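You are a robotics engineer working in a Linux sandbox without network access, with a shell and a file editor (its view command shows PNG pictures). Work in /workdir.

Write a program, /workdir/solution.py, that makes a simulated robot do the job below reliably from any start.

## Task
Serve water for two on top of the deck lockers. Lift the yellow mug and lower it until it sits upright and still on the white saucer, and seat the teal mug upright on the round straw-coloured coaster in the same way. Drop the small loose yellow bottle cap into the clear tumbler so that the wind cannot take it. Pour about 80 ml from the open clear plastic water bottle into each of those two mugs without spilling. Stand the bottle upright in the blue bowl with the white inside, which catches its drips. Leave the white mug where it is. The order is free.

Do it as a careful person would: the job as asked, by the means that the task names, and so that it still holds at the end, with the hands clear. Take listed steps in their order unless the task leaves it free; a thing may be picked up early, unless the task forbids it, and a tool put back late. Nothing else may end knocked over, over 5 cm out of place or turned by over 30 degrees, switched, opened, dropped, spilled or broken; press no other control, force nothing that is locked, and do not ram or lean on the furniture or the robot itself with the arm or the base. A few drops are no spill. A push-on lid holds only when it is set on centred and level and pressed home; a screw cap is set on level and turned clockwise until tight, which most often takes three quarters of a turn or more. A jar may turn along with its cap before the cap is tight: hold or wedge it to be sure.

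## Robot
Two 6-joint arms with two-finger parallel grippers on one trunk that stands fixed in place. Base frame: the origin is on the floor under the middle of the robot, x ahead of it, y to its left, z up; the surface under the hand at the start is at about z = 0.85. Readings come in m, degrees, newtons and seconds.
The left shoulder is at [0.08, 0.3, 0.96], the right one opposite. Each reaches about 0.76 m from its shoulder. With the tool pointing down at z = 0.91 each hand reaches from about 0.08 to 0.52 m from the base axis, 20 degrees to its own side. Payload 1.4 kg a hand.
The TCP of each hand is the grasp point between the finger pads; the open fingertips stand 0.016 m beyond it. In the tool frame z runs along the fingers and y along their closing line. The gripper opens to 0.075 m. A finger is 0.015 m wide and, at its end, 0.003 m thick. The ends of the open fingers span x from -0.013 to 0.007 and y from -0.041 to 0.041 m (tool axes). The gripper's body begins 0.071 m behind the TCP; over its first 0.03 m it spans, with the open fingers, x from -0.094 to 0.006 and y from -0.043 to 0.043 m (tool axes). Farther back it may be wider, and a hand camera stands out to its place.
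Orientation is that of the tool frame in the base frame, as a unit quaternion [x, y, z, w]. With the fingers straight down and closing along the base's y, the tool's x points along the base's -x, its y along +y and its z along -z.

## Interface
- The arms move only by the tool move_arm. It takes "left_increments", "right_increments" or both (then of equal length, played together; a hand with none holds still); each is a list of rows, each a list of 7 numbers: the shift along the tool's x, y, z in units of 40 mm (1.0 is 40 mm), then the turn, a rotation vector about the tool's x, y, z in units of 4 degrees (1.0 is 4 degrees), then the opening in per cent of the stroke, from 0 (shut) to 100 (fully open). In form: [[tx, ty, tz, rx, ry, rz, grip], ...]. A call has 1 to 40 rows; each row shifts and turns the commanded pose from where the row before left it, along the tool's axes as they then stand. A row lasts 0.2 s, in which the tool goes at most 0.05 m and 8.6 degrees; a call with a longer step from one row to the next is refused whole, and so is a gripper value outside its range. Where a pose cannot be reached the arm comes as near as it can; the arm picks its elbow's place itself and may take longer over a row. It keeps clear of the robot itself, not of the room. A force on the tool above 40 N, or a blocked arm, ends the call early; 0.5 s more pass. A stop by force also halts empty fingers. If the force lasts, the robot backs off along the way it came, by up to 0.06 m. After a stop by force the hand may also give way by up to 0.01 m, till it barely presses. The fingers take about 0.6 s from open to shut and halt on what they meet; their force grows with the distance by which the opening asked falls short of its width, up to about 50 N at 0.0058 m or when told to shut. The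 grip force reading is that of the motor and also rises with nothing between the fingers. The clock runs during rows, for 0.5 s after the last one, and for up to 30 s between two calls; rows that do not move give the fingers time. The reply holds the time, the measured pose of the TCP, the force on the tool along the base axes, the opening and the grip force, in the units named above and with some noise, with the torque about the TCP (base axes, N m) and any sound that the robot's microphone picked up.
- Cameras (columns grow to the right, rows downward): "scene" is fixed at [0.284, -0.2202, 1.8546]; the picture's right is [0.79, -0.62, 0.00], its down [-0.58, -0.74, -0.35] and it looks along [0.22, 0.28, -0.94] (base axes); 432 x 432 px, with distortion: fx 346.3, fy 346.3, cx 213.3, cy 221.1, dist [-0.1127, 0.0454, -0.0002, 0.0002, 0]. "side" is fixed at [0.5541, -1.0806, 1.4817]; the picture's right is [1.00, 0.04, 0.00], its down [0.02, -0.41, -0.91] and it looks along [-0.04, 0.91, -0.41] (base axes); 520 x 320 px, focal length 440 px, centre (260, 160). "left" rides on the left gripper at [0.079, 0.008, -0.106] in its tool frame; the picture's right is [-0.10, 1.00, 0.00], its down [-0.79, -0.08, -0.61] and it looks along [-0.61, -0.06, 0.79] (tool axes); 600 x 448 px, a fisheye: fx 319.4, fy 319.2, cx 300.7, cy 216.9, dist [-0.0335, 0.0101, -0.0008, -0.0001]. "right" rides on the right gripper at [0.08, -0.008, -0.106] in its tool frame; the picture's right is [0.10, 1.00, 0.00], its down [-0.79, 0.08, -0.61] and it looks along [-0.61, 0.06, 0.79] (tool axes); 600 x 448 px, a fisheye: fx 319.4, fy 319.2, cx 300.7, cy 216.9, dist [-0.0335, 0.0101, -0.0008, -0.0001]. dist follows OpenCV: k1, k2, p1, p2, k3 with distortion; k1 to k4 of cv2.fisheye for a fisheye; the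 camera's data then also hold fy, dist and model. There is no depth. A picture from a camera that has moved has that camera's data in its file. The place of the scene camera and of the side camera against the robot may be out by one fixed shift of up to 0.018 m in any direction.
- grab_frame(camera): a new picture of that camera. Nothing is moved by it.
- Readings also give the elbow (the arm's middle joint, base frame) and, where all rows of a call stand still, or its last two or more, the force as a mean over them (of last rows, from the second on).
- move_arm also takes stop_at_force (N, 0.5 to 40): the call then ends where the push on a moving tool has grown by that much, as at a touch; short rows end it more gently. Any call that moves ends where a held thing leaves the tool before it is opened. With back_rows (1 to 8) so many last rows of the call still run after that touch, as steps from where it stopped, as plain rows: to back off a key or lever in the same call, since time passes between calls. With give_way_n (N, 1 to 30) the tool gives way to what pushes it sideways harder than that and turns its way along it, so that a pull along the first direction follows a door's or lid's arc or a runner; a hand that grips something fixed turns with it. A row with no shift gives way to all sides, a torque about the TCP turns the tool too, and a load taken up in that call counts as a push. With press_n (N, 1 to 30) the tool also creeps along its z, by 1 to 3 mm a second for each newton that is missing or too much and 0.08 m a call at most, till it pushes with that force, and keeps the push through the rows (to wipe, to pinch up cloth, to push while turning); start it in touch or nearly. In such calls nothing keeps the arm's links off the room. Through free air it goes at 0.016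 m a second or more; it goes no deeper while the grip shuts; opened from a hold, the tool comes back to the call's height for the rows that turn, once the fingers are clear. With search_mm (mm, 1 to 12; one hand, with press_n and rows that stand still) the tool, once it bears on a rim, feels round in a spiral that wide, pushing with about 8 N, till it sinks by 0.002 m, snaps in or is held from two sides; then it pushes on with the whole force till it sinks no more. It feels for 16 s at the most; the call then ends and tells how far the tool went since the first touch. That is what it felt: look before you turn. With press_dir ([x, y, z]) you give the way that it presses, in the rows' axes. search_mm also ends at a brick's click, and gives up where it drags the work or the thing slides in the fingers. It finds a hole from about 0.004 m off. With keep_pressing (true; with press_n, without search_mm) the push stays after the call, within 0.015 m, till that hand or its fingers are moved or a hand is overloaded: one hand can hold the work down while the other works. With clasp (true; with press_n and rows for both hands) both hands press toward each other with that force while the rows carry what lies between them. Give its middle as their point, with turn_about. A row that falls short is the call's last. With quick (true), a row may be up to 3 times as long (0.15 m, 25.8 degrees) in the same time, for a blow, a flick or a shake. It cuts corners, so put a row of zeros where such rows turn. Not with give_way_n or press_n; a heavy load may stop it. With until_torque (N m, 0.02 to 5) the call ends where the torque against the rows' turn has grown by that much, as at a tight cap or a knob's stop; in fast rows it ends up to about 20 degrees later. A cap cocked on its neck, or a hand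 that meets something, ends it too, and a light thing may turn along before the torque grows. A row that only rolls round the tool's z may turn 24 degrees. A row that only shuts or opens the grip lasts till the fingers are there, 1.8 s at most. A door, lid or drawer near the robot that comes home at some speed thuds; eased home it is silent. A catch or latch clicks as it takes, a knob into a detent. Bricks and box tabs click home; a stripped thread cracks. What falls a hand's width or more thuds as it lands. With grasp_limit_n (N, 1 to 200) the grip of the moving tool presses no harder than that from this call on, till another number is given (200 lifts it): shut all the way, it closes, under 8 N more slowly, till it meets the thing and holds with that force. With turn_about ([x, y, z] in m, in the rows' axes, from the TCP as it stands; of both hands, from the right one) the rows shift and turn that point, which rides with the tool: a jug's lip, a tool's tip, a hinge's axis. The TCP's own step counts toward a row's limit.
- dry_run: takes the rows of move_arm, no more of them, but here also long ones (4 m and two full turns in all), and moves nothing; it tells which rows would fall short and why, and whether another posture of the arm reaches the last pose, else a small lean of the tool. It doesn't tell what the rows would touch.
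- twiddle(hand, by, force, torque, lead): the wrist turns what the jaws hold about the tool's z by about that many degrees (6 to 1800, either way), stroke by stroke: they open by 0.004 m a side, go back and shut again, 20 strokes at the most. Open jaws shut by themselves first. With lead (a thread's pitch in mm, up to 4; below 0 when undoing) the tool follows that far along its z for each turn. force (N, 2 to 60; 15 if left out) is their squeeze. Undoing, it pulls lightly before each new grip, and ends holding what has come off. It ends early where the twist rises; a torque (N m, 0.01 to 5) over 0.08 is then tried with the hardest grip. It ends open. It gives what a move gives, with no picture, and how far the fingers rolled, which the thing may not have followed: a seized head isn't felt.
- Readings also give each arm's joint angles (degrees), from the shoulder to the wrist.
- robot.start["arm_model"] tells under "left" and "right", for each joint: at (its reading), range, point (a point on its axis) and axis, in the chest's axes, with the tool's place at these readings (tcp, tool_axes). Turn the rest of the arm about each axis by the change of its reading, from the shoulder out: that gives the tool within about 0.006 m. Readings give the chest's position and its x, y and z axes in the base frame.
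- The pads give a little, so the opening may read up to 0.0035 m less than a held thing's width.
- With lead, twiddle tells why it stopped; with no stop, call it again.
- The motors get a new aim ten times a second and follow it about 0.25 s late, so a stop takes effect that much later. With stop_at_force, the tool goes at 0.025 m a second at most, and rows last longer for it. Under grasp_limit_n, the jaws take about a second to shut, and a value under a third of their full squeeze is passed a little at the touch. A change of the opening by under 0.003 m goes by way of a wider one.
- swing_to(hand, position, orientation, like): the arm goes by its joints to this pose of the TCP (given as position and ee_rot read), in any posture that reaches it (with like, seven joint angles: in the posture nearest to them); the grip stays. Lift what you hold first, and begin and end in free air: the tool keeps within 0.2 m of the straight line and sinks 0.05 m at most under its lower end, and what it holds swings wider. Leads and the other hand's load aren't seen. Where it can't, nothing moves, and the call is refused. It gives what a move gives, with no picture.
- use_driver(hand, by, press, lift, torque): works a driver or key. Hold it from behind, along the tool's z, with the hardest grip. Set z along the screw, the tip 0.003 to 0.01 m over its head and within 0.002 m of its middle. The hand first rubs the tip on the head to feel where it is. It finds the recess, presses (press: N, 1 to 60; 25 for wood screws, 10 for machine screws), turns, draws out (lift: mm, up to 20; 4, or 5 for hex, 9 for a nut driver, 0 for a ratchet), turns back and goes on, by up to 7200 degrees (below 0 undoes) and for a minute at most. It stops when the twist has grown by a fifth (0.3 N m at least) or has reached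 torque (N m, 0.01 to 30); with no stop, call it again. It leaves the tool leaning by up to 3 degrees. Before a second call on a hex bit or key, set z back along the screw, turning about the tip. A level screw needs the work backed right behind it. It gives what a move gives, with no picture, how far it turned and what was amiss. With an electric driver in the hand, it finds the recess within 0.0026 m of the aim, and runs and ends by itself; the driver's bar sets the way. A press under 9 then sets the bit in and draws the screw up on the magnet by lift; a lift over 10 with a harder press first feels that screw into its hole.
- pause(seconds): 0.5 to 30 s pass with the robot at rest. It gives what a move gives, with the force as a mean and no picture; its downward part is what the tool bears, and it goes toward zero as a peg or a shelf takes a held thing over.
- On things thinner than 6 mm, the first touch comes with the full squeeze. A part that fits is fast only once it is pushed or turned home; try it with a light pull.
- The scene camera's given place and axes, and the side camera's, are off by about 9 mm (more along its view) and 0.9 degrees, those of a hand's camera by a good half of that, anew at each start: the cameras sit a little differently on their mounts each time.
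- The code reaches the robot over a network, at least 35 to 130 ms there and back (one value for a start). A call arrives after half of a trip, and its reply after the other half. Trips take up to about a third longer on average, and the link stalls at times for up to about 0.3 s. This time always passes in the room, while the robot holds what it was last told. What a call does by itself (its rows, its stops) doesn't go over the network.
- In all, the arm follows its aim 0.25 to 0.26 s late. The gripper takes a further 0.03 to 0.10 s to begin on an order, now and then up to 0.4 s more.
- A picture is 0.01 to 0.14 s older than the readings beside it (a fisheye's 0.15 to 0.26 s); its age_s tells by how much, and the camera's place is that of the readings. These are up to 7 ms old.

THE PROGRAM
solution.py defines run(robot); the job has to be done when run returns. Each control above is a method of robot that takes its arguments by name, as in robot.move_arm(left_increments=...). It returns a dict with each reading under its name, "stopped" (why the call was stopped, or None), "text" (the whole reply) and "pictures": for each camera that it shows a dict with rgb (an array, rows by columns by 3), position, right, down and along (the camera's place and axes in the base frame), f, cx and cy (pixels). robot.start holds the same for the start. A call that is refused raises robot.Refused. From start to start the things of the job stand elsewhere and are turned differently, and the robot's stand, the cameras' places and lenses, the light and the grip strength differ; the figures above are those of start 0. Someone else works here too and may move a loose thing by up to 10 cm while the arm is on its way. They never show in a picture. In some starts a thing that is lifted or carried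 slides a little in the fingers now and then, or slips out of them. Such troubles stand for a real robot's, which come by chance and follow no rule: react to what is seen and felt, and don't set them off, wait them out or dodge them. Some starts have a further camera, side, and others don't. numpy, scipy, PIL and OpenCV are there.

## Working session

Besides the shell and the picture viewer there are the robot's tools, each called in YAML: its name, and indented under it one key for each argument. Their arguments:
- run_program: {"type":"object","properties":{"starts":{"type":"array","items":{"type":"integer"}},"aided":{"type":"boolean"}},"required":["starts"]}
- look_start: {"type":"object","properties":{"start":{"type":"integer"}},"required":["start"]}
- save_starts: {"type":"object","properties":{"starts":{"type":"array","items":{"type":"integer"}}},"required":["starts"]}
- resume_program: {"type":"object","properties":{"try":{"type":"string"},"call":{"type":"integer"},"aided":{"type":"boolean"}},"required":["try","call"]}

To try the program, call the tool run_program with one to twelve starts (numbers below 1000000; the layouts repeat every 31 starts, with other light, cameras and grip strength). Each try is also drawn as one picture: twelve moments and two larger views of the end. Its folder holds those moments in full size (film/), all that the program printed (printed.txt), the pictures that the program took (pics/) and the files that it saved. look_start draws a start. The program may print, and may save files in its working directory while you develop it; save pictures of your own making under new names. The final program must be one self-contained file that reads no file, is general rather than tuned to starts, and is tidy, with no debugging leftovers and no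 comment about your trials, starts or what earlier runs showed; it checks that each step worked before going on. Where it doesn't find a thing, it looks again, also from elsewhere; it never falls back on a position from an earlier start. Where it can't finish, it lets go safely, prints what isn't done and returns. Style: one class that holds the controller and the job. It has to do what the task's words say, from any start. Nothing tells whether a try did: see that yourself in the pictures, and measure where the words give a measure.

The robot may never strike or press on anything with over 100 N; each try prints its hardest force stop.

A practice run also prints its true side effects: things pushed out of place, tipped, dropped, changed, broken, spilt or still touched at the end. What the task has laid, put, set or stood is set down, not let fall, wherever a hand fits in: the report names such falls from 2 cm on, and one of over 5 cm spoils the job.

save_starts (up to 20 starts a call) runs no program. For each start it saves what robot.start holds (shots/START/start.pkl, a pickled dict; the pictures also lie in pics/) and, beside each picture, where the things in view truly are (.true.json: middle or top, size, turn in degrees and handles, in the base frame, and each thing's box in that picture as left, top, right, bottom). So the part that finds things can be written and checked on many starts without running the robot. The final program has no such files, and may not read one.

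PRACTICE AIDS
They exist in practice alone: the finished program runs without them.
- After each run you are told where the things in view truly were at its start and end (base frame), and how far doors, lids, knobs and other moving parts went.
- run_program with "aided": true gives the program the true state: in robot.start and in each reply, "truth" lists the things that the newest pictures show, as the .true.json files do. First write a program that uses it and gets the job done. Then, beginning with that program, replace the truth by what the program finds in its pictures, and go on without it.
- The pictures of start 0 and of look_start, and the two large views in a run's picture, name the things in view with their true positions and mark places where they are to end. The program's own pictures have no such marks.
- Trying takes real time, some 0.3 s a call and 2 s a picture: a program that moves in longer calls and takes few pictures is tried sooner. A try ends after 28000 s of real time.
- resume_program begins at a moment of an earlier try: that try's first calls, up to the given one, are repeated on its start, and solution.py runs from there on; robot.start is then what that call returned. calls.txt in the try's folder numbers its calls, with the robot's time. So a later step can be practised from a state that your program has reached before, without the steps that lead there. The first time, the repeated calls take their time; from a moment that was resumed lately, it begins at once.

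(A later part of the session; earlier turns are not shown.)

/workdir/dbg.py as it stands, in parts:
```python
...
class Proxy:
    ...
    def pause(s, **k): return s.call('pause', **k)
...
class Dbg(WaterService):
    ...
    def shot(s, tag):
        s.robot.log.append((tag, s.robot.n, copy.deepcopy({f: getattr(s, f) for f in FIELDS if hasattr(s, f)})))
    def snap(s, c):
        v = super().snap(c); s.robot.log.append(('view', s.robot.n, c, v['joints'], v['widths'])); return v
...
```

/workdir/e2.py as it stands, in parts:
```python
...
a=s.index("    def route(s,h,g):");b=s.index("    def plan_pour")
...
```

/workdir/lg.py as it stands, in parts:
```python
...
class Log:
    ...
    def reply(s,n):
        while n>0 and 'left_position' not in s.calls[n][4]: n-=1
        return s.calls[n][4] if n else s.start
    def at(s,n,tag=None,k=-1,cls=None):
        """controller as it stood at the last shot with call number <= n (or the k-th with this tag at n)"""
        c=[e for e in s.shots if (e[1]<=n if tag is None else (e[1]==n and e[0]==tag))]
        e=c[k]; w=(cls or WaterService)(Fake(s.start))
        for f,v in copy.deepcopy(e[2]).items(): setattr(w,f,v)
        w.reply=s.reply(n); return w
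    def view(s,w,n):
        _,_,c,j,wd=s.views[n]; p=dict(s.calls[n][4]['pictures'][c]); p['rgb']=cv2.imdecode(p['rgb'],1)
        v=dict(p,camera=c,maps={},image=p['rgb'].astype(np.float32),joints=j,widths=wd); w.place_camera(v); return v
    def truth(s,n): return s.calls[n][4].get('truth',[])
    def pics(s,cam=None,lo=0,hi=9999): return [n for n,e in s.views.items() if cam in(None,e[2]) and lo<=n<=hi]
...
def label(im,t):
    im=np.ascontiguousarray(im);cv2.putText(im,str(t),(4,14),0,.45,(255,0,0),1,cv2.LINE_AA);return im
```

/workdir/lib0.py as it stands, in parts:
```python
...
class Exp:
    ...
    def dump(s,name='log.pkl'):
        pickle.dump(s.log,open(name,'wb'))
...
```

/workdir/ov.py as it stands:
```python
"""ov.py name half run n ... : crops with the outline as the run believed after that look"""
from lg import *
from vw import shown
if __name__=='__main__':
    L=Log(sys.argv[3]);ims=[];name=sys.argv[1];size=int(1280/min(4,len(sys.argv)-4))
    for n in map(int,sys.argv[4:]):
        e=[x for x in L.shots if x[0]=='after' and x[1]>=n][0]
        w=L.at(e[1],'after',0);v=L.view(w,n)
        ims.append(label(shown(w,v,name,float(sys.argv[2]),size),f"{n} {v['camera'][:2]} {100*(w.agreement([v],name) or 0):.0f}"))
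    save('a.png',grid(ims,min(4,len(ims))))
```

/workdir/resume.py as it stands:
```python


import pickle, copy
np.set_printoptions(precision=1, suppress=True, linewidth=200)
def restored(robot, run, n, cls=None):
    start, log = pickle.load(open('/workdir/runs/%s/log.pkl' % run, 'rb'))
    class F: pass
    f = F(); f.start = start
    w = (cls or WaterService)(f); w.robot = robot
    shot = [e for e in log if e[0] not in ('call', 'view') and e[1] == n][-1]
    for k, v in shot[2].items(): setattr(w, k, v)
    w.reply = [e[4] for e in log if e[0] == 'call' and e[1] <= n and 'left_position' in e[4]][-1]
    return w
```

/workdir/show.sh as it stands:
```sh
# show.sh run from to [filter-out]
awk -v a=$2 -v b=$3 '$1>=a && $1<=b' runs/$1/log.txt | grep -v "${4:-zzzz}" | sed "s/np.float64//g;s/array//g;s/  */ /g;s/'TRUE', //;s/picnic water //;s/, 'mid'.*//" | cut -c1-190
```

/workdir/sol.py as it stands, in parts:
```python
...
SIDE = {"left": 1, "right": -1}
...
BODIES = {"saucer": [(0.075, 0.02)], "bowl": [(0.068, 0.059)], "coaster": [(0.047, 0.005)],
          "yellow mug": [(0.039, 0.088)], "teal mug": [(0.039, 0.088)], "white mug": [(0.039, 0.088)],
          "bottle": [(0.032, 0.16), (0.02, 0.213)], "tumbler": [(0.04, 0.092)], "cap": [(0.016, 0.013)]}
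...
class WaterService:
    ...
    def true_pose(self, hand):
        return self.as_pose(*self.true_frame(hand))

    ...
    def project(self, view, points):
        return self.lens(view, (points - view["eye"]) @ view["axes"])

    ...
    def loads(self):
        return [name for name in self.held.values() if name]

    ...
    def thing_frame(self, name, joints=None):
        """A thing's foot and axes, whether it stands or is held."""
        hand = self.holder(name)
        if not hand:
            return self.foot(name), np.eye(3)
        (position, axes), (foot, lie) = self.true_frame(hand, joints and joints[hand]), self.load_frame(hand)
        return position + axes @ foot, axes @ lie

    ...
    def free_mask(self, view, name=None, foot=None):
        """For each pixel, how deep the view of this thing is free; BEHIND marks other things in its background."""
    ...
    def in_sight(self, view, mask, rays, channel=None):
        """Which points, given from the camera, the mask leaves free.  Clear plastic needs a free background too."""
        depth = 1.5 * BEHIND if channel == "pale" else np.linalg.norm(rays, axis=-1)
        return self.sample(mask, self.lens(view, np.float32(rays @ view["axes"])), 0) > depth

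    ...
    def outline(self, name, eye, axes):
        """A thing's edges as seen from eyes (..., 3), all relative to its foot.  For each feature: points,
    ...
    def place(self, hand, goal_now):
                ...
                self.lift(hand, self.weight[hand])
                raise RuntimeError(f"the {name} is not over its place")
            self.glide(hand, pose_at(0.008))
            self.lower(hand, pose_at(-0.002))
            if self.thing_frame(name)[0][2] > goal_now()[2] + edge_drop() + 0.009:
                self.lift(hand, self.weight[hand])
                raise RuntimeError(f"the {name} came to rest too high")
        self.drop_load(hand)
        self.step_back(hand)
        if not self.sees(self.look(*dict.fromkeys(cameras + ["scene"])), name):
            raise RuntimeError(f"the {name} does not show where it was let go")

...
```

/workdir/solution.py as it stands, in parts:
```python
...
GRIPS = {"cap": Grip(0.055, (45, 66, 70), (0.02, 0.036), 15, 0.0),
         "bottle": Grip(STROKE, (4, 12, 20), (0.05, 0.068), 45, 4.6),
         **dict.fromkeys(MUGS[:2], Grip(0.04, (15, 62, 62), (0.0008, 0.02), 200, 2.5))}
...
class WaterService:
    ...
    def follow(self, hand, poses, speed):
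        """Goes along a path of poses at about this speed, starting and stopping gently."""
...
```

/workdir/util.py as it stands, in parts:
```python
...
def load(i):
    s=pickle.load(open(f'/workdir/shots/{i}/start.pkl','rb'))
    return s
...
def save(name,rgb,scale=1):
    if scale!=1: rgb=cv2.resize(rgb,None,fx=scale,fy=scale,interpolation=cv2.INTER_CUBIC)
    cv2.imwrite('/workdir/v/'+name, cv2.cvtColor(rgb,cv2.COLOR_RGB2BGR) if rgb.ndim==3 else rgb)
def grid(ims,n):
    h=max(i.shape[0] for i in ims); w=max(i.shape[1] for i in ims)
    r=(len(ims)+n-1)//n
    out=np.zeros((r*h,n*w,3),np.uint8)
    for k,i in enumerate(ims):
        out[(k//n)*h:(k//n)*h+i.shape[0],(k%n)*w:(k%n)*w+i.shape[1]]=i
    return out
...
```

```bash
cd /workdir; bash show.sh 022_start109 310 331 'look side\|plan_pl' | cut -c1-200 | head -40; python - <<'E'
from lg import *
L=Log('022_start109')
for n in L.pics(None,314,331):
    print(n,L.views[n][2],[(t['name'][:4],t['centre'],t.get('tilt'),t.get('foot_top_z')) for t in L.truth(n) if t['name']=='saucer' or (t['name']=='mug' and t['centre'][1]>0)])
for n in range(318,331):
    r=L.calls[n][4]
    if 'left_position' in r: print(n,r['t'],r['left_position'],r['left_width'],r['left_wrist_force'])
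E
python ov.py 'yellow mug' 0.09 022_start109 324 328 329 331
```

```text
312 650.6 settle left [-0.3 -0.1 -6. ] -> [-0.4 -0. -1.6] 3 trim [-0. -0.8 0.1 -0.4 -0.4 0.5]
315 650.6 look left bow14 tea62 yel85 bot50
315 650.6 look scene bow94 sau99 coa74 whi97 tea69
319 657.8 settle left [ 0.3 -0.8 4. ] -> [-0.8 -0. 1.6] 3 trim [ 0. -0.2 0.5 -0.7 -0.4 0.4]
319 657.8 grip left 0.0 7
320 660.2 -> width 0.0057 57.7 err [ 0.5 -0. -0. ] None
320 660.2 lift left 3.2388871716606387
323 663.8 SLID yellow mug
325 663.8 look left bow29 bot59 yel87
325 663.8 look scene bow94 sau99 coa75 whi98 tea68
325 663.8 load yellow mug foot [556.8 19.8 40.4] tilt [3.7 0.8] inhand [42.7 31.8 55.6] [-35.8 3.4 -44.6] W 3.1 w 3.5 ('mug', [0.542, 0.035, 0.902], 'tilt', 6, [0.853, 0.951]
325 663.8 place left .
325 663.8 -> [([15.9, 0. ]), (0.025512002408504486)]
325 663.8 -> [([15.9, 0. ]), (0.025512002408504486)]
325 663.8 travel left [608.4 128.3 965.1 15.9 51.1 5.4]
329 670.8 locate saucer True [602.6 163.7 850.1] [620.9 209.8 850. ]
329 670.8 look left sau83 coa81 tea71 yel63
329 670.8 look scene bow94 sau99 coa77 whi98 tea69
329 670.8 load yellow mug foot [581.1 108. 46.8] tilt [0.3 2.6] inhand [41.7 31.6 58.7] [-35. 3.7 -45.2] W 3.1 w 3.4 ('mug', [0.559, 0.115, 0.911], 'tilt', 5, [0.863, 0.959]
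329 670.8 -> [([-27.1, 0. ]), (0.025412533432245255)]
329 670.8 travel left [599.2 180.6 966.7 -27.1 52.1 6. ]
330 676.7 settle left [-2.7 -6.3 -1.3] -> [-2.7 -6.3 -1.3] 0 trim [0. 0. 0. 0. 0. 0.]
331 676.7 SLID yellow mug
314 scene [('mug', [0.545, 0.035, 0.894], 0, [0.85, 0.938]), ('sauc', [0.598, 0.167, 0.86], 0, [0.85, 0.87])]
315 side [('mug', [0.545, 0.035, 0.894], 0, [0.85, 0.938]), ('sauc', [0.598, 0.167, 0.86], 0, [0.85, 0.87])]
323 left [('mug', [0.542, 0.035, 0.902], 6, [0.853, 0.951]), ('sauc', [0.598, 0.167, 0.86], 0, [0.85, 0.87])]
324 scene [('mug', [0.542, 0.035, 0.902], 6, [0.853, 0.951]), ('sauc', [0.598, 0.167, 0.86], 0, [0.85, 0.87])]
325 side [('mug', [0.542, 0.035, 0.902], 6, [0.853, 0.951]), ('sauc', [0.598, 0.167, 0.86], 0, [0.85, 0.87])]
327 left [('mug', [0.559, 0.115, 0.911], 5, [0.863, 0.959]), ('sauc', [0.616, 0.213, 0.86], 0, [0.85, 0.87])]
328 scene [('mug', [0.559, 0.115, 0.911], 5, [0.863, 0.959]), ('sauc', [0.616, 0.213, 0.86], 0, [0.85, 0.87])]
329 side [('mug', [0.559, 0.115, 0.911], 5, [0.863, 0.959]), ('sauc', [0.616, 0.213, 0.86], 0, [0.85, 0.87])]
331 left [('mug', [0.597, 0.216, 0.91], 3, [0.864, 0.956]), ('sauc', [0.685, 0.288, 0.86], 0, [0.85, 0.87])]
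318 656.8 [0.5314, 0.0012, 0.9369] 0.0398 [-1.3, 0.1, -0.3]
319 657.8 [0.5313, 0.0009, 0.9369] 0.0398 [-1.2, 1.1, -1.1]
320 660.2 [0.5326, 0.0009, 0.9353] 0.0057 [4.4, -2.4, 1.1]
321 662.8 [0.5303, 0.0029, 0.9645] 0.0035 [-5.5, 2.8, -5.6]
322 663.8 [0.5303, 0.003, 0.9646] 0.0035 [-1.6, 0.3, -3.2]
326 670.8 [0.5697, 0.0826, 0.972] 0.0034 [-7.7, 4.1, -5.6]
330 676.7 [0.593, 0.181, 0.969] 0.0034 [1.7, -1.7, -4.1]
```

```bash
cd /workdir; cat vw.py; python - <<'E'
from lg import *
from off import draw
import inspect; print(inspect.getsource(draw))
E
```

```text
"""vw.py name half run/n ... : crops round a thing with its fitted outline after replaying that look"""
from rl import *
def redo(L,n):
    e=[x for x in L.shots if x[0]=='before' and x[1]<n][-1]
    w=Rep(Fake(L.start)); w.L=L; ns=L.pics(None,e[1]+1,n); w.todo=list(ns)
    for f,v in copy.deepcopy(e[2]).items(): setattr(w,f,v)
    w.reply=L.reply(e[1]); V=[w.snap(L.views[k][2]) for k in ns]
    for v in V: w.absorb(v)
    return w,V[-1]
def shown(w,v,name,half,size=240):
    f,A=w.thing_frame(name,v['joints']);c=f+A[:,2]*BODIES[name][-1][1]/2
    d=c-v['eye'];D=np.linalg.norm(d);d/=D;r=np.cross(d,[0,0,1]);r/=np.linalg.norm(r);dn=np.cross(d,r)
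    im=np.ascontiguousarray(crop(w,v,c,half,size));m=w.free_mask(v,name,f)
    for P,_,N,sh,ch,sg in w.outline(name,v['eye']-f,A):
        R=f+P-v['eye'];sh=sh&w.in_sight(v,m,R,ch);I=w.channel(v,ch);st=N*max(.003,1.5*D/v['f'])
        e=np.tanh(sg*(w.sample(I,w.project(v,f+P-st))-w.sample(I,w.project(v,f+P+st))))
        for q,x in zip(R[sh],e[sh]):
            q=q*D/(q@d);cv2.circle(im,(int((q@r/half+1)*size/2),int((q@dn/half+1)*size/2)),1,(0,255,0) if x>.3 else (255,0,0) if x<-.1 else (255,160,0),-1)
    return im
if __name__=='__main__':
    ims=[];Ls={}
    for a in sys.argv[3:]:
        r,n=a.split('/');r=r if 'start' in r else '011_start'+r
        L=Ls.get(r) or Ls.setdefault(r,Log(r));w,v=redo(L,int(n))
        ims.append(label(shown(w,v,sys.argv[1],float(sys.argv[2])),f"{a} {v['camera'][:2]} {100*(w.agreement([v],sys.argv[1]) or 0):.0f}"))
    save('a.png',grid(ims,5))
def draw(w,v,scale=1,mask=True):
    im=v['rgb'].copy()
    if mask:
        k=w.known;w.known=[];h=w.held;w.held={'left':None,'right':None};m=w.free_mask(v);w.known=k;w.held=h;im[m<.5]=im[m<.5]*.7+[60,0,60]
    im=cv2.resize(im,None,fx=scale,fy=scale,interpolation=cv2.INTER_CUBIC)
    for n in w.known+w.loads():
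        f,A=w.thing_frame(n,v['joints']);m=w.free_mask(v,n,f)
        for P,T,N,s,c,sg in w.outline(n,v['eye']-f,A):
            u=w.project(v,f+P[s]);ok=w.sample(m,u,0)>.5
            for q in u[ok]: cv2.circle(im,tuple(np.round(((q+.5)*scale-.5)*16).astype(int)),14,(255,0,0),-1,cv2.LINE_AA,4)
        if n in w.handle:
            for q in w.project(v,f+w.hull_points(n)[-1]@A.T): cv2.circle(im,tuple(np.clip(np.round(q*scale),-999,9999).astype(int)),2,(255,0,255),-1)
    return im
```

```bash
cd /workdir; cat > full.py <<'E'
"""full.py RUN n ... : whole pictures with the believed outlines"""
from lg import *
L=Log(sys.argv[1]);ims=[]
for n in map(int,sys.argv[2:]):
    e=[x for x in L.shots if x[0]=='after' and x[1]>=n][0]
    w=L.at(e[1],'after',0);v=L.view(w,n)
    im=v['rgb'].copy()
    for name in w.known+w.loads():
        f,A=w.thing_frame(name,v['joints']);m=w.free_mask(v,name,f)
        for P,T,N,s,c,sg in w.outline(name,v['eye']-f,A):
            s=s&w.in_sight(v,m,f+P-v['eye'],c)
            for q in w.project(v,f+P[s]): cv2.circle(im,tuple(np.round(q*16).astype(int)),24,(255,0,0),-1,cv2.LINE_AA,4)
    ims.append(label(cv2.resize(im,(600,448)),n))
save('a.png',grid(ims,2))
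E
python full.py 022_start109 313 323 327 331
```

```text
(no output)
```

View /workdir/v/a.png

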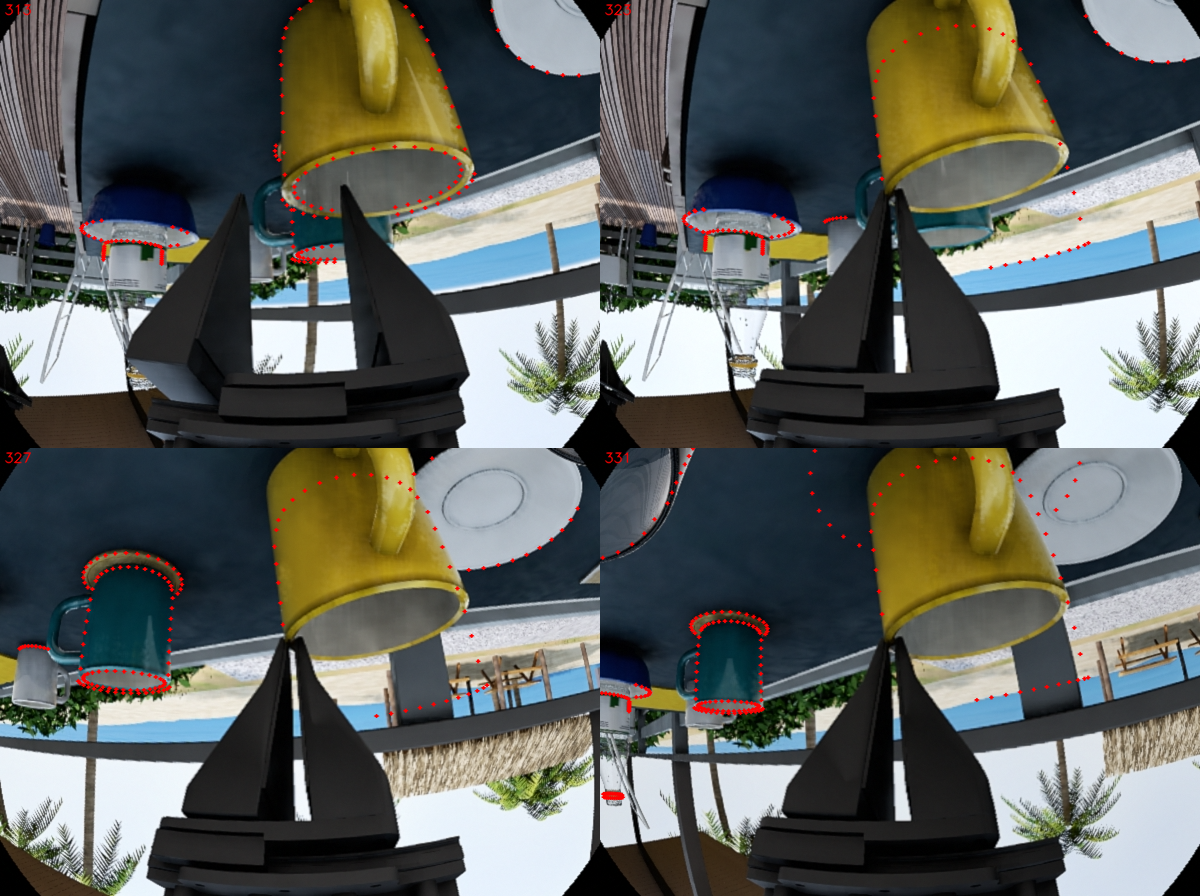

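```bash
cd /workdir; cat rs2.py; cat rl.py | head -30; ls runs | awk -F_ '{print $1}' | uniq -c | tr '\n' ' '; grep -H "left the tool\|lost its\|slipped" runs/0{1[4-9],2*}_*/printed.txt | cut -c1-130
```

```text
"""continuous replay of every carry; prints worst errors and wide refits"""
from rs import *
for run in sys.argv[1:]:
    L=Log(run);w=None;out=[];worst=None
    for e,ns in looks(L,0,9999):
        if w is None or w.held!=e[2]['held']:
            if worst: out.append('%s@%d %.0fmm %.0fdeg'%tuple(worst))
            w=mk(L,e);worst=None
        if not [n for n in w.loads() if n!='cap']: continue
        V=step(w,L,e,ns)
        for h,n in w.held.items():
            if n:
                f,A=w.thing_frame(n);c=f+A[:,2]*BODIES[n][-1][1]/2
                T=[t for k in ns for t in L.truth(k) if 'tilt' in t and t['name'][-3:]==n[-3:]]
                if not T: continue
                t=min(T,key=lambda t:np.linalg.norm(t['centre']-c))
                if np.linalg.norm(t['centre']-c)>.06: continue
                dz=abs(c[2]-t['centre'][2])*1000;dt=abs(np.degrees(np.arccos(A[2,2]))-t['tilt'])
                worst=[n[:3],ns[-1],max(dz,worst[2] if worst else 0),max(dt,worst[3] if worst else 0)]
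                if w.note.count('s')>1: out.append('[%d %s %s]'%(ns[-1],n[:3],w.note.split('s')[1]))
    print(run,' '.join(out),flush=True)
"""replay every look of a run from its logged prior state with the present code; print those that differ/doubt"""
from lg import *
import time
class Rep(WaterService):
    def snap(s,c):
        k=[n for n in s.todo if s.L.views[n][2]==c]
        if not k: raise KeyError(c)
        s.todo.remove(k[0]); return s.L.view(s,k[0])
def line(w,V): return ' | '.join(v['camera'][:2]+' '+' '.join('%s%d'%(n[:3],100*a) for n in w.known+w.loads() if (a:=w.agreement([v],n)) is not None) for v in V)
def replay(run,lo=0,hi=9999,show=False):
    L=Log(run); S=L.shots; bad=tot=0
    for i,e in enumerate(S):
        if e[0]!='before' or not lo<=e[1]<=hi: continue
        a=next((x for x in S[i+1:] if x[0]=='after'),None)
        if a is None: break
        ns=L.pics(None,e[1]+1,a[1])
        w=Rep(Fake(L.start)); w.L=L; w.todo=list(ns)
        for f,v in copy.deepcopy(e[2]).items(): setattr(w,f,v)
        w.reply=L.reply(e[1]); V=[w.snap(L.views[n][2]) for n in ns]
        for v in V: w.absorb(v)
        for v in V: w.place_camera(v)
        d=[n for n in w.known+w.loads() if w.doubted(V,n) and not(n=='cap' and w.holder(n))]; tot+=1; bad+=bool(d)
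        if d or show: print(run,ns,d,line(w,V)[:230],flush=True)
    print(run,bad,'of',tot)
if __name__=='__main__':
    replay(sys.argv[1],*map(int,sys.argv[2:]))
      1 003       1 004       1 005       1 006      12 007       4 008       4 009       4 010       4 011       1 012       1 013       1 014       6 015       1 017       1 018       1 019       8 020       1 021      12 022 runs/020_start57/printed.txt:1076 s: the left arm stopped: stopped in row 9 (left hand): the held thing left the tool; the command
runs/022_start104/printed.txt:757 s: the left arm stopped: stopped in row 9 (left hand): the held thing left the tool; the command
runs/022_start109/printed.txt:144 s: the right arm stopped: stopped in row 9 (right hand): the held thing left the tool; the comma
runs/022_start113/printed.txt:209 s: the right hand lost its load
runs/022_start95/printed.txt:296 s: the bottle has slipped in the fingers
```

```bash
cd /workdir; cat > sl.py <<'E'
"""true slide of each carry, from the truth"""
from lg import *
for run in sys.argv[1:]:
    L=Log(run);cur={}
    for e in L.shots:
        if e[0] not in('after','step_back'): continue
        w=L.at(e[1],e[0],0);n=e[1]
        for h in SIDE:
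            name=w.held[h]
            if h in cur and cur[h]['name']!=name:
                c=cur.pop(h)
                s=np.array(c['s'])
                if len(s) and s[:,1].max()>7:
                    keep=[0]+[i for i in range(1,len(s)) if abs(s[i,1]-s[i-1,1])>4]
                    print(run,c['n'],c['name'][:3],'pitch %.0f w0 %.1f'%(c['p'],c['w0']),' '.join('[t%.0f d%.0f w%.1f]'%tuple(s[i]) for i in keep),'end t%.0f'%(L.reply(n)['t']-c['t']))
            if name and name!='cap' and e[0]=='after':
                if h not in cur:
                    g=[x for x in L.shots if x[0]=='lift' and x[1]<=n][-1];r=L.reply(g[1]);w0=L.at(g[1],'lift',0)
                    cur[h]=dict(name=name,n=g[1],t=r['t'],z=r[h+'_position'][2]-w0.thing_frame(name)[0][2]-(0.044 if name!='bottle' else .1065),s=[],p=np.degrees(w0.true_pose(h)[4]),w0=r[h+'_width']*1000)
                f,A=w.thing_frame(name);c=f+A[:,2]*BODIES[name][-1][1]/2
                T=[t for k in (n-2,n-1,n) if k in L.views for t in L.truth(k) if 'tilt' in t and t['name'][-3:]==name[-3:]]
                if not T: continue
                t=min(T,key=lambda t:np.linalg.norm(t['centre']-c))
                if np.linalg.norm(t['centre']-c)>.08 or t['tilt']>25: continue
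                r=L.reply(n);cur[h]['s'].append((r['t']-cur[h]['t'],1000*(r[h+'_position'][2]-t['centre'][2]-cur[h]['z']),1000*r[h+'_width']))
E
OMP_NUM_THREADS=1 python sl.py $(ls runs | grep '^02[012]') 2>&1 | cut -c1-200
```

```text
020_start35 227 tea pitch 15 w0 12.2 [t4 d2 w12.1] [t17 d8 w6.9] end t41
020_start48 56 tea pitch 16 w0 9.4 [t4 d5 w6.5] end t54
020_start57 89 bot pitch 14 w0 58.5 [t9 d3 w58.5] [t211 d7 w57.9] [t261 d13 w57.9] end t619
020_start57 388 tea pitch 17 w0 9.7 [t4 d5 w7.8] [t146 d4 w7.3] end t163
020_start69 56 yel pitch 32 w0 11.1 [t4 d1 w7.3] [t11 d7 w6.6] end t29
Traceback (most recent call last):
  File "/workdir/sl.py", line 4, in <module>
    L=Log(run);cur={}
  File "/workdir/lg.py", line 15, in __init__
    s.start,s.log=pickle.load(open(run+'/log.pkl','rb'))
                              ~~~~^^^^^^^^^^^^^^^^^^^^^
FileNotFoundError: [Errno 2] No such file or directory: '/workdir/runs/021_start57/log.pkl'
```

```bash
cd /workdir; OMP_NUM_THREADS=1 python sl.py $(ls runs | grep '^022') 2>&1 | cut -c1-200;  bash show.sh 022_start104 360 420 'look side\|plan_pl\|settle\|  -> \[\|look sce' | cut -c1-200 | grep -A6 -B12 SWING | head -40
```

```text
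022_start108 84 tea pitch 26 w0 11.7 [t4 d5 w8.1] end t47
022_start109 169 bot pitch 13 w0 59.3 [t4 d2 w59.3] [t270 d5 w58.2] [t276 d9 w58.2] end t296
022_start109 320 yel pitch 53 w0 5.7 [t4 d21 w3.5] end t78
022_start57 94 bot pitch 14 w0 58.3 [t6 d5 w58.1] [t198 d8 w58.3] [t308 d25 w58.3] end t338
022_start57 280 tea pitch 17 w0 13.3 [t4 d6 w8.0] end t50
022_start95 145 bot pitch 14 w0 58.0 [t4 d43 w58.0] end t49
022_start95 192 bot pitch 14 w0 58.8 [t4 d2 w58.8] [t221 d9 w58.1] end t364
022_start98 58 tea pitch 34 w0 10.6 [t4 d0 w6.9] [t18 d11 w6.9] [t24 d5 w6.9] end t32
360 725.4 look left bow-11 sau99 whi69 tea76 yel91 bot65
366 732.4 look left bow-18 sau99 tea51 yel87 bot61
368 738.2 grip left 0.0 7
369 740.5 -> width 0.0063 51.4 err [-0.3 0.2 -1.4] None
369 740.5 lift left 3.2617874218513307
374 744.1 look left bow-16 sau99 bot62 yel86
374 744.1 load yellow mug foot [526.9 33.2 15.6] tilt [-0.6 -0. ] inhand [ 50.4 -35.5 63.3] [-35. -0.2 -45.3] W 3.3 w 6.3 ('mug', [0.505, 0.039, 0.911], 'tilt', 1, [0.866, 0.956]
376 749.1 place left .
376 749.1 travel left [633.4 182.1 977.8 -17.1 52.3 -0.4]
379 751.4 look left sau99 whi56 bot52 yel83
379 751.4 load yellow mug foot [576.5 64. 49.6] tilt [-0.9 0. ] inhand [ 50.2 -35.7 63.2] [-35. -0.3 -45.4] W 3.4 w 6.3 ('mug', [0.554, 0.067, 0.945], 'tilt', 1, [0.9, 0.99]
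379 751.4 travel left [633.3 182.3 977.5 -17.1 52.3 -0.5]
381 757.1 SWING left stopped in row 9 (left hand): the held thing left z 995 -> 995
381 757.1 !! RuntimeError('the left arm stopped: stopped in row 9 (left hand): the held thing left the tool; the commanded pose is now the measured one')
381 757.1 !! RuntimeError('the left arm stopped: stopped in row 9 (left hand): the held thing left the tool; the commanded pose is now the measured one')
381 757.1 !! RuntimeError('the left arm stopped: stopped in row 9 (left hand): the held thing left the tool; the commanded pose is now the measured one')
381 757.1 recover
381 757.1 step_back left
381 757.1 grip left 0.04 5
```

```bash
cd /workdir; cat mk.py; cat > x4.py <<'E'
def run(robot):
    p = Proxy(robot); w = restored(p, '022_start113', 104, Dbg); w.out = open('log.txt', 'w')
    import pickle as pk
    start, log = pk.load(open('/workdir/runs/022_start113/log.pkl', 'rb'))
    old = [e for e in log if e[0] == 'travel' and e[1] == 103][-1][2]
    for k in 'state covariance known held weight'.split(): setattr(w, k, copy.deepcopy(old[k]))
    def shots():
        w.shot('before')
        for c in ('right', 'scene', 'side'): w.snap(c)
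        w.shot('after')
        print(w.reply['t'], w.reply['right_position'], w.reply['right_width'], [(t['centre'], t['tilt'], t['foot_top_z']) for t in p.truth if 'bottle' in t['name']])
    try:
        shots()
        w.reply = p.pause(seconds=5); shots()
        GRIPS['bottle'] = GRIPS['bottle']._replace(widths=(0.01, 0.068))
        for k in range(3):
            w.follow('right', np.array([w.true_pose('right'), w.true_pose('right') + [0, 0, 0.012, 0, 0, 0]]), 0.03); shots()
    except Exception: traceback.print_exc()
    finally: w.shot('end'); pickle.dump((start, p.log), open('log.pkl', 'wb'))
E
python mk.py dbg.py; cat resume.py x4.py >> solution.py; grep -n "^ *10[345] " runs/022_start113/calls.txt | cut -c1-100; head -3 runs/022_start113/calls.txt | cut -c1-150
```

```text
import sys,glob
src=''.join(open(f).read() for f in sorted(glob.glob('/workdir/src/[a-y]_*.py')))
open('/workdir/sol.py','w').write(src)
if len(sys.argv)>1:
    open('/workdir/solution.py','w').write(src+''.join(open(f).read() for f in sys.argv[1:] if f!='clean'))
103:103 205.4 s move_arm
104:104 209.0 s move_arm
105:105 210.7 s move_arm
1 2.0 s move_arm
2 6.1 s move_arm
3 6.2 s grab_frame
```

resume_program:
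  try: "022_start113"
  call: 104
  aided: true

```text
start 113: the program ran to its end; ended at 224 s after 19 calls; force stops 0; side effects: picnic water is still touched; picture: runs/023_start113/film.png
truly, at the start (base frame, m): mug middle [0.455, -0.142, 0.894], turned 110.0 degrees; woven coaster middle [0.686, -0.081, 0.852], turned -115.0 degrees; lid middle [0.49, 0.27, 0.856], turned 0.0 degrees; deck tumbler middle [0.466, 0.169, 0.896], turned 135.0 degrees; mug middle [0.717, 0.251, 0.894], turned -179.0 degrees; saucer middle [0.67, 0.094, 0.86], turned 5.0 degrees; picnic water bottle middle [0.56, -0.17, 0.956], turned 0.0 degrees; bowl middle [0.724, -0.255, 0.879], turned 97.0 degrees; picnic mat middle [0.579, 0.579, 0.852]; mug middle [0.759, -0.42, 0.894], turned 0.0 degrees; beaker middle [0.543, -0.295, 0.513], turned -89.0 degrees; deck cloth middle [0.581, -0.671, 0.853]; game locker door middle [0.369, -0.245, 0.47], turned to 0.0 degrees (shut 0.0, open 95.0); towel locker door middle [0.369, 0.205, 0.47], turned to 0.0 degrees (shut 0.0, open 95.0); steel boule middle [0.546, -0.191, 0.496], turned -90.0 degrees
truly, at the end (base frame, m): mug middle [0.455, -0.142, 0.894], turned 110.0 degrees; woven coaster middle [0.686, -0.081, 0.852], turned -115.0 degrees; lid middle [0.468, 0.168, 0.868], turned -60.0 degrees; deck tumbler middle [0.466, 0.169, 0.896], turned 135.0 degrees; mug middle [0.511, 0.064, 0.894], turned 168.0 degrees; saucer middle [0.67, 0.094, 0.86], turned 5.0 degrees; picnic water bottle middle [0.528, -0.234, 0.958], turned -20.0 degrees; bowl middle [0.724, -0.255, 0.879], turned 97.0 degrees; mug middle [0.759, -0.42, 0.894], turned 0.0 degrees; picnic mat middle [0.579, 0.579, 0.852]
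truly, parts that move: game locker door turns from 0 (shut) to 95 (open) degrees: 0 at the start, 0 to 0 on the way, 0 at the end; towel locker door turns from 0 (shut) to 95 (open) degrees: 0 at the start, 0 to 0 on the way, 0 at the end
209.0 [0.5155, -0.2422, 1.016] 0.0408 [([0.53, -0.227, 0.958], 17, [0.844, 1.073])]
216.1 [0.5154, -0.2425, 1.0122] 0.0437 [([0.53, -0.227, 0.958], 18, [0.844, 1.073])]
218.3 [0.5156, -0.2387, 1.0255] 0.0361 [([0.531, -0.227, 0.959], 15, [0.844, 1.073])]
220.9 [0.516, -0.2373, 1.0342] 0.0306 [([0.53, -0.23, 0.959], 12, [0.846, 1.072])]
223.6 [0.5173, -0.2368, 1.0434] 0.0266 [([0.528, -0.234, 0.958], 7, [0.848, 1.069])]
```

```bash
cd /workdir; python - <<'E'
from lg import *
L=Log('023_start113');P=L.pics();print(P)
ims=[]
for n in (P[0],P[-3]):
    ims.append(cv2.imdecode(L.calls[n][4]['pictures']['right']['rgb'],1))
for n,c in ((P[2],'side'),(P[-1],'side')):
    im=cv2.imdecode(L.calls[n][4]['pictures'][c]['rgb'],1);ims.append(cv2.resize(im[130:280,150:350],(600,448),interpolation=cv2.INTER_CUBIC))
save('a.png',grid(ims,2))
E
```

```text
[1, 2, 3, 5, 6, 7, 9, 10, 11, 13, 14, 15, 17, 18, 19]
```

View /workdir/v/a.png

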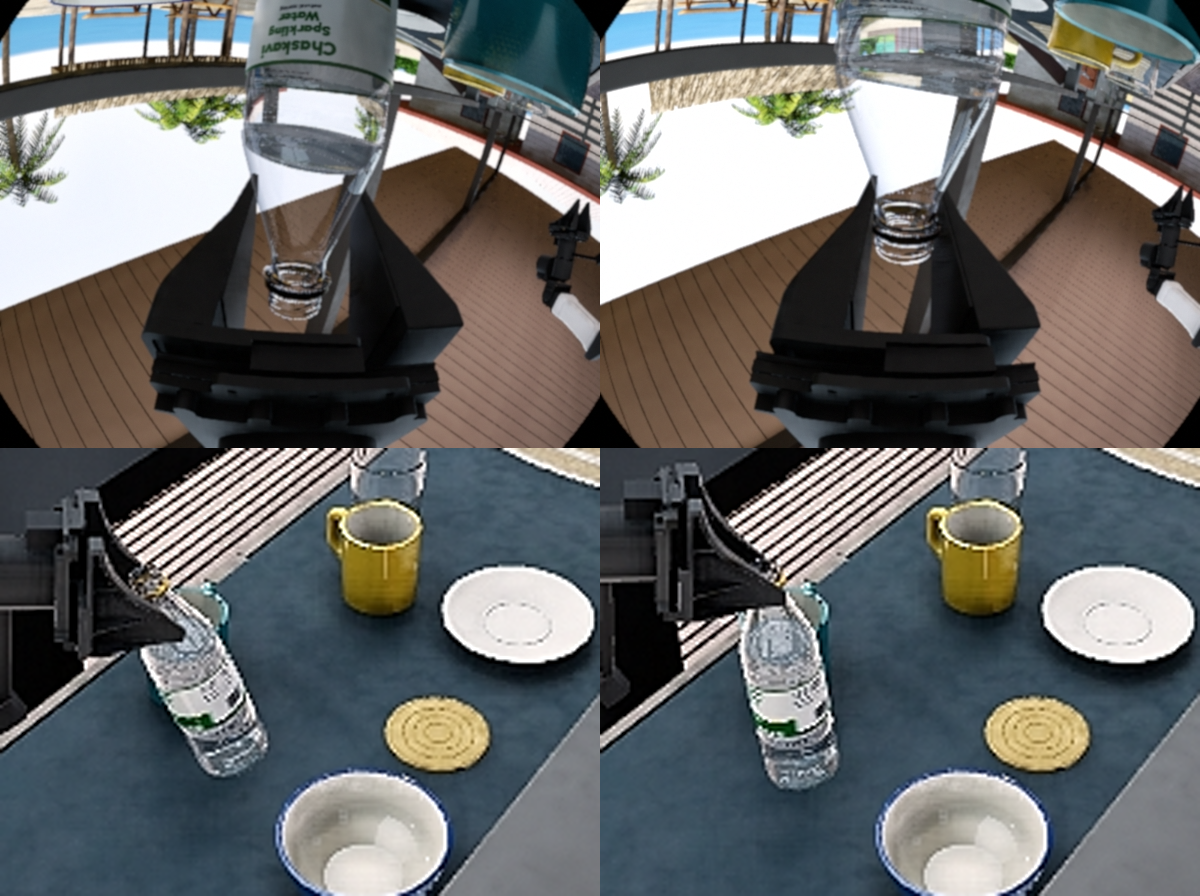

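```bash
cd /workdir; for s in 106 111; do grep -n "SWING\|!!" runs/022_start$s/log.txt | cut -c1-150 | awk '{k=$2 $4} k!=p{print} {p=k}' | head -14; done; python - <<'E'
from lg import *
for run in ('022_start106','022_start111'):
    L=Log(run)
    for n,e in L.calls.items():
        if e[2]=='swing_to':
            p=L.calls[n-1][4];r=e[4];a=np.array(e[3]['position'])
            print(run,n,(p.get('stopped') or '')[:60],'| lead before',(a-p['right_position'])*1000,'after',(a-r['right_position'])*1000,r['stopped'], 'R %.0f'%(1000*np.hypot(a[0]-.06,a[1]+.3)))
E
```

```text
238:168 315.8   SWING right stopped in row 40 (right hand): the arm was blocke z 946 -> 971
239:169 316.6   SWING right None z 971 -> 971
240:169 316.6   !! RuntimeError('the right arm stopped: stopped in row 40 (right hand): the arm was blocked; the commanded pose is now the measured on
241:170 322.1  !! RuntimeError('the right arm stopped: stopped in row 40 (right hand): the arm was blocked; the commanded pose is now the measured one
270:192 368.8   SWING right stopped in row 3 (right hand): the arm was blocked z 945 -> 969
271:193 369.6   SWING right None z 969 -> 970
272:193 369.6   !! RuntimeError('the right arm stopped: stopped in row 3 (right hand): the arm was blocked; the commanded pose is now the measured one
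273:194 375.1  !! RuntimeError('the right arm stopped: stopped in row 3 (right hand): the arm was blocked; the commanded pose is now the measured one'
306:220 424.6   SWING right stopped in row 3 (right hand): the arm was blocked z 951 -> 975
307:221 425.4   SWING right None z 975 -> 975
308:221 425.4   !! RuntimeError('the right arm stopped: stopped in row 3 (right hand): the arm was blocked; the commanded pose is now the measured one
309:222 430.8  !! RuntimeError('the right arm stopped: stopped in row 3 (right hand): the arm was blocked; the commanded pose is now the measured one'
217:146 280.3    SWING right stopped in row 4 (right hand): the arm was blocked z 957 -> 969
218:148 282.6    SWING right stopped in row 2 (right hand): the arm was blocked z 958 -> 978
219:149 283.4    SWING right None z 978 -> 979
220:149 283.4    !! RuntimeError('the right arm stopped: stopped in row 2 (right hand): the arm was blocked; the commanded pose is now the measured on
022_start106 168 stopped in row 40 (right hand): the arm was blocked; the com | lead before [ 19.4   1.5 104.7] after [11.7  0.1 79.9] None R 663
022_start106 169  | lead before [11.   0.1 54.4] after [10.3 -1.2 54.7] None R 662
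022_start106 192 stopped in row 3 (right hand): the arm was blocked; the comm | lead before [22.6  2.5 99.3] after [11.1  1.2 75. ] None R 664
022_start106 193  | lead before [11.1  0.2 54.4] after [10.2 -0.  53.6] None R 664
022_start106 220 stopped in row 3 (right hand): the arm was blocked; the comm | lead before [ 19.1   3.9 100.9] after [ 9.9  1.4 77. ] None R 664
022_start106 221  | lead before [10.7  0.2 54.8] after [ 9.8 -0.1 54.7] None R 664
022_start111 146 stopped in row 4 (right hand): the arm was blocked; the comm | lead before [14.8  3.8 80.9] after [11.3  2.4 69.5] None R 623
022_start111 148 stopped in row 2 (right hand): the arm was blocked; the comm | lead before [16.5  3.5 96.8] after [ 9.7  1.  76.5] None R 623
022_start111 149  | lead before [ 9.3  2.2 51.1] after [ 8.4  3.1 50.5] None R 623
```

```bash
cd /workdir; bash show.sh 022_start106 148 170 'look side\|plan_pl\|look sce' | cut -c1-190 | head -40; bash show.sh 022_start106 186 192 'look \|load b' | cut -c1-150;  bash show.sh 022_start106 236 262 'look \|load b' | cut -c1-150 | head -24
```

```text
148 281.1 SLID bottle
150 281.1 look left bow96 coa87 whi72 tea84 yel94 bot83
150 281.1 look right tea74 bot54
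150 281.1 load bottle foot [ 708.6 -234.3 51.7] tilt [ 0.9 -0.9] inhand [87.7 1. 17.3] [-55.5 -0.7 -14.1] W 3.9 w 59.9 ('bottle', [0.71, -0.235, 1.007], 'tilt', 2, [0.899, 1.114]
151 290.6 aim_lip teal mug [ 712. 1946.6 50.8]
154 293.6 settle right [ 0.4 0.5 -3.5] -> [-0.1 -0.1 -4.8] 3 trim [ 0.1 -0.8 0.7 -0.6 -0.1 -0.4]
156 293.6 look right coa54 tea45 yel70 bot70
156 293.6 look left bow94 coa87 tea83 yel96 bot81
156 293.6 load bottle foot [ 745.2 -317.6 78.5] tilt [-18.7 49. ] inhand [87.5 1.2 16.6] [-55.7 -0.7 -13.4] W 3.9 w 60.0 ('bottle', [0.71, -0.227, 0.969], 'tilt', 66, [0.891, 1.047]
160 299.7 settle right [-0. 1.7 -5. ] -> [ 0.1 0.4 -2.9] 3 trim [-0.2 -1.2 0.6 -0.6 0.6 0.2]
162 299.7 look right coa56 tea47 yel72 bot74
162 299.7 look left bow94 coa88 tea84 yel96 bot83
162 299.7 load bottle foot [ 746.9 -317.7 81.4] tilt [-19.3 48.7] inhand [87.3 1.1 16.6] [-55.7 -0.7 -13.2] W 4.0 w 60.0 ('bottle', [0.71, -0.226, 0.973], 'tilt', 66, [0.894, 1.051]
166 305.8 settle right [ 0. 0.2 -2.5] -> [ 0.4 0.3 -1.8] 3 trim [-0. -1.2 0.6 -0.1 0.2 -0.2]
166 305.8 splash . 71.0
168 315.8 SWING right stopped in row 40 (right hand): the arm was blocke z 946 -> 971
169 316.6 SWING right None z 971 -> 971
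169 316.6 !! RuntimeError('the right arm stopped: stopped in row 40 (right hand): the arm was blocked; the commanded pose is now the measured one')
170 322.1 !! RuntimeError('the right arm stopped: stopped in row 40 (right hand): the arm was blocked; the commanded pose is now the measured one')
170 322.1 recover
170 322.1 travel left [ 226.2 552. 1105.3 54.2 57.3 -0.1]
188 364.2 settle right [ 1.8 -0.9 -0.4] -> [-0.7 0.3 -6.4] 3 trim [ 0.1 -0.4 0.7 -0.4 -0. 0.2]
192 368.8 SWING right stopped in row 3 (right hand): the arm was blocked z 945 -> 969
237 470.0 aim_lip yellow mug [ 602.7 1724.4 35.9]
239 472.0 settle right [1.3 0.6 6.8] -> [ 0.1 0.6 -0.6] 2 trim [ 0.2 0.8 0.3 -0.2 -0.7 -0.3]
243 476.2 settle right [-0.6 0.3 -1.5] -> [-0.5 0. -1.4] 1 trim [ 0.1 0.7 0.3 -0.3 -0.5 -0.4]
246 479.2 settle right [ 0.5 0.6 -0.6] -> [ 0.5 0.6 -0.6] 0 trim [ 0.1 0.7 0.3 -0.3 -0.5 -0.4]
246 479.2 splash . 71.0
250 490.3 measure yellow mug 0.0 W 4.2 tilt 67.4 [68]
250 490.3 lip miss 1.0
250 490.3 splash . 73.2
254 503.3 measure yellow mug 0.0 W 4.2 tilt 67.2 [67]
254 503.3 lip miss 1.3
254 503.3 splash . 75.4
258 516.7 measure yellow mug 0.0 W 4.2 tilt 67.3 [68]
258 516.7 lip miss 2.0
258 516.7 splash . 77.6
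262 530.1 measure yellow mug 0.0 W 4.2 tilt 67.3 [67]
262 530.1 lip miss 0.9
262 530.1 splash . 79.8
```

```bash
cd /workdir; ctx(){ n=$(grep '!!' runs/$1/log.txt | grep "$2" | head -1 | awk '{print $1}'); echo "=== $1 $n"; bash show.sh $1 $((n-$3)) $((n+$4)) 'look side\|plan_pl\|  -> \[\|^[0-9 .]*!!\|survey\|travel' | cut -c1-175; }; ctx 022_start57 'not in its' 20 16; ctx 022_start107 'not over' 14 0; ctx 022_start104 'not over' 14 0
```

```text
=== 022_start57 248
229 504.5 SLID bottle
230 504.5 look right bot58
230 504.5 look scene bow90 sau99 tea60 coa93 whi94 tum99 yel68 bot52
230 504.5 look left bow61 tea71 whi80 bot33
230 504.5 load bottle foot [ 473.4 -490.6 82.6] tilt [-3.2 2.9] inhand [91.9 -2.1 57.7] [-50.3 1. -27.3] W 3.1 w 58.3 ('bottle', [0.454, -0.483, 1.041], 'tilt', 1, [0.934, 1.1
231 510.7 settle right [ 1.1 -0.3 1.5] -> [ 1.1 -0.3 1.5] 0 trim [0. 0. 0. 0. 0. 0.]
231 510.7 settle right [ 1.1 -0.3 1.5] -> [ 1.1 -0.3 1.5] 0 trim [0. 0. 0. 0. 0. 0.]
234 510.7 look right bot45
234 510.7 look scene bow91 sau99 tea61 coa93 whi93 tum99 yel67 bot40
234 510.7 look left bow56 tea75 whi81 bot43
234 510.7 load bottle foot [ 467.8 -488. 89.2] tilt [-2.1 1.6] inhand [90.7 -4. 59.6] [-49.8 1.7 -28.2] W 3.1 w 58.3 ('bottle', [0.448, -0.482, 1.046], 'tilt', 3, [0.938, 1.15
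236 516.9 settle right [ 1. -0.4 3.9] -> [0.3 0.1 2.6] 1 trim [ 0. 0.4 -0.4 1.1 -0.1 0.3]
238 520.8 settle right [ 1.2 -1.3 6.9] -> [-0.4 -0.7 -0.9] 1 trim [ 0.1 0.6 0.5 0.4 -0.2 0.1]
241 520.8 look right bow42 bot50
241 520.8 look scene bow89 sau99 tea62 coa93 whi94 tum99 yel68 bot37
241 520.8 look left bow52 tea66 whi79 bot57
241 520.8 load bottle foot [ 459.4 -482.6 20.5] tilt [ 0.6 -0.6] inhand [91.7 -4.4 58.8] [-50.2 1.8 -27.5] W 3.1 w 58.3 ('bottle', [0.446, -0.482, 0.978], 'tilt', 6, [0.868, 1
242 525.2 settle right [ 0.5 -0.1 0.8] -> [ 0.5 -0.1 0.8] 0 trim [ 0.1 0.6 0.5 0.4 -0.2 0.1]
242 525.2 lower right [ 453.6 -479.6 963.7 -24.6 28.7 2.1]
243 528.2 -> width 0.0583 38.8 err [ 1.6 -1.9 3.8] [ 463.4 -486.8 8.7]
243 528.2 step_back right
243 528.2 grip right 0.075 5
244 529.9 -> width 0.0752 0.1 err [ 0.2 -0.2 0.4] None
248 532.8 look right coa80 bot40
248 532.8 look scene bow81 sau99 tea61 coa93 whi94 tum99 yel67 bot0
248 532.8 look left bow46 tea70 whi82 bot50
248 532.8 recover
258 554.1 locate bottle False [ 459.5 -498.5 857.6] [ 459.5 -498.5 857.6]
258 554.1 look left bow29 sau99 tea69 coa88 whi77 tum95 yel92
258 554.1 look right bow94 sau99 tea73 coa81 whi76 tum84 yel79 bot17
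258 554.1 look scene bow82 sau99 tea63 coa93 whi94 tum99 yel69 bot0
258 554.1 locate bottle False [ 459.5 -498.5 857.6] [ 459.5 -498.5 857.6]
=== 022_start107 320
307 679.6 look left tea55 yel95
307 679.6 look scene bow92 sau99 coa52 whi91 tum99 tea51 yel59
307 679.6 look right sau99 tum96 tea96 yel79
307 679.6 load yellow mug foot [718.3 190.3 59.9] tilt [-1.3 -0. ] inhand [72.1 31.4 31.2] [-50.2 1.8 -27.5] W 3.6 w 12.3 ('mug', [0.724, 0.179, 0.955], 'tilt', 3, [0.908, 1.0
311 687.2 settle left [-1.2 -1.6 11.9] -> [-0.2 0.3 -4.9] 3 trim [ 0.3 -0. -0.1 0.1 -0.1 -0.4]
313 690.0 settle left [1. 0.5 6.2] -> [ 0.9 0.3 -0.3] 1 trim [ 0.2 -0.1 1.2 -1.5 -0.1 -0.3]
316 690.0 SLID yellow mug
317 690.0 look left sau22 coa60 tea33 yel62
317 690.0 look scene bow91 sau99 coa46 whi91 tum99 tea51 yel71
317 690.0 look right sau99 tum94 tea93 yel84
317 690.0 load yellow mug foot [742.6 191.7 18.4] tilt [-13.4 3.2] inhand [65.3 32.1 53.3] [-42.5 2.2 -38.4] W 3.6 w 7.2 ('mug', [0.736, 0.181, 0.915], 'tilt', 14, [0.856, 0.9
317 690.0 lift left 3.5776721954342716
320 698.5 look left coa74 tea53 yel90
320 698.5 load yellow mug foot [741. 192.6 43. ] tilt [-13.2 2.3] inhand [60.2 33.7 53.2] [-41.8 1.7 -39.1] W 3.7 w 7.2 ('mug', [0.736, 0.181, 0.938], 'tilt', 13, [0.88, 0.996
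320 698.5 recover
=== 022_start104 96
 83 174.5 settle right [ 1.6 0.4 -10.4] -> [-1. 0.2 2.7] 3 trim [ 0.2 -1. -0.4 0.1 -0.1 -0. ]
 87 179.3 settle right [-0.8 0.2 8.3] -> [-0.2 0.5 5.6] 3 trim [ 0.1 0.5 -0.7 -0.1 -0.1 -0. ]
 90 179.3 SLID teal mug
 91 179.3 look right yel55 tea79
 91 179.3 look scene bow93 sau95 yel83 bot50 whi96 tum94 tea74
 91 179.3 look left coa84 whi11 tum98 tea79
 91 179.3 load teal mug foot [704.5 -23.6 24.1] tilt [-8.3 -4.2] inhand [ 71.9 -32.7 46.4] [-46.7 -1.6 -33.1] W 3.0 w 7.4 ('mug', [0.712, -0.025, 0.919], 'tilt', 8, [0.866, 0.
 91 179.3 lift right 3.002971761503104
 94 187.2 look right yel56 tea82
 94 187.2 load teal mug foot [701.1 -24.9 22.4] tilt [-7.3 -3.7] inhand [ 71.6 -32.5 46.5] [-46.7 -1.7 -33.2] W 2.9 w 7.4 ('mug', [0.711, -0.025, 0.919], 'tilt', 7, [0.866, 0.
 96 190.8 settle right [-1.4 -0.3 -6.7] -> [-1. -0.6 -2.2] 1 trim [ 0. 0.1 -1. 0.4 -0.2 -0.1]
 96 190.8 recover
```

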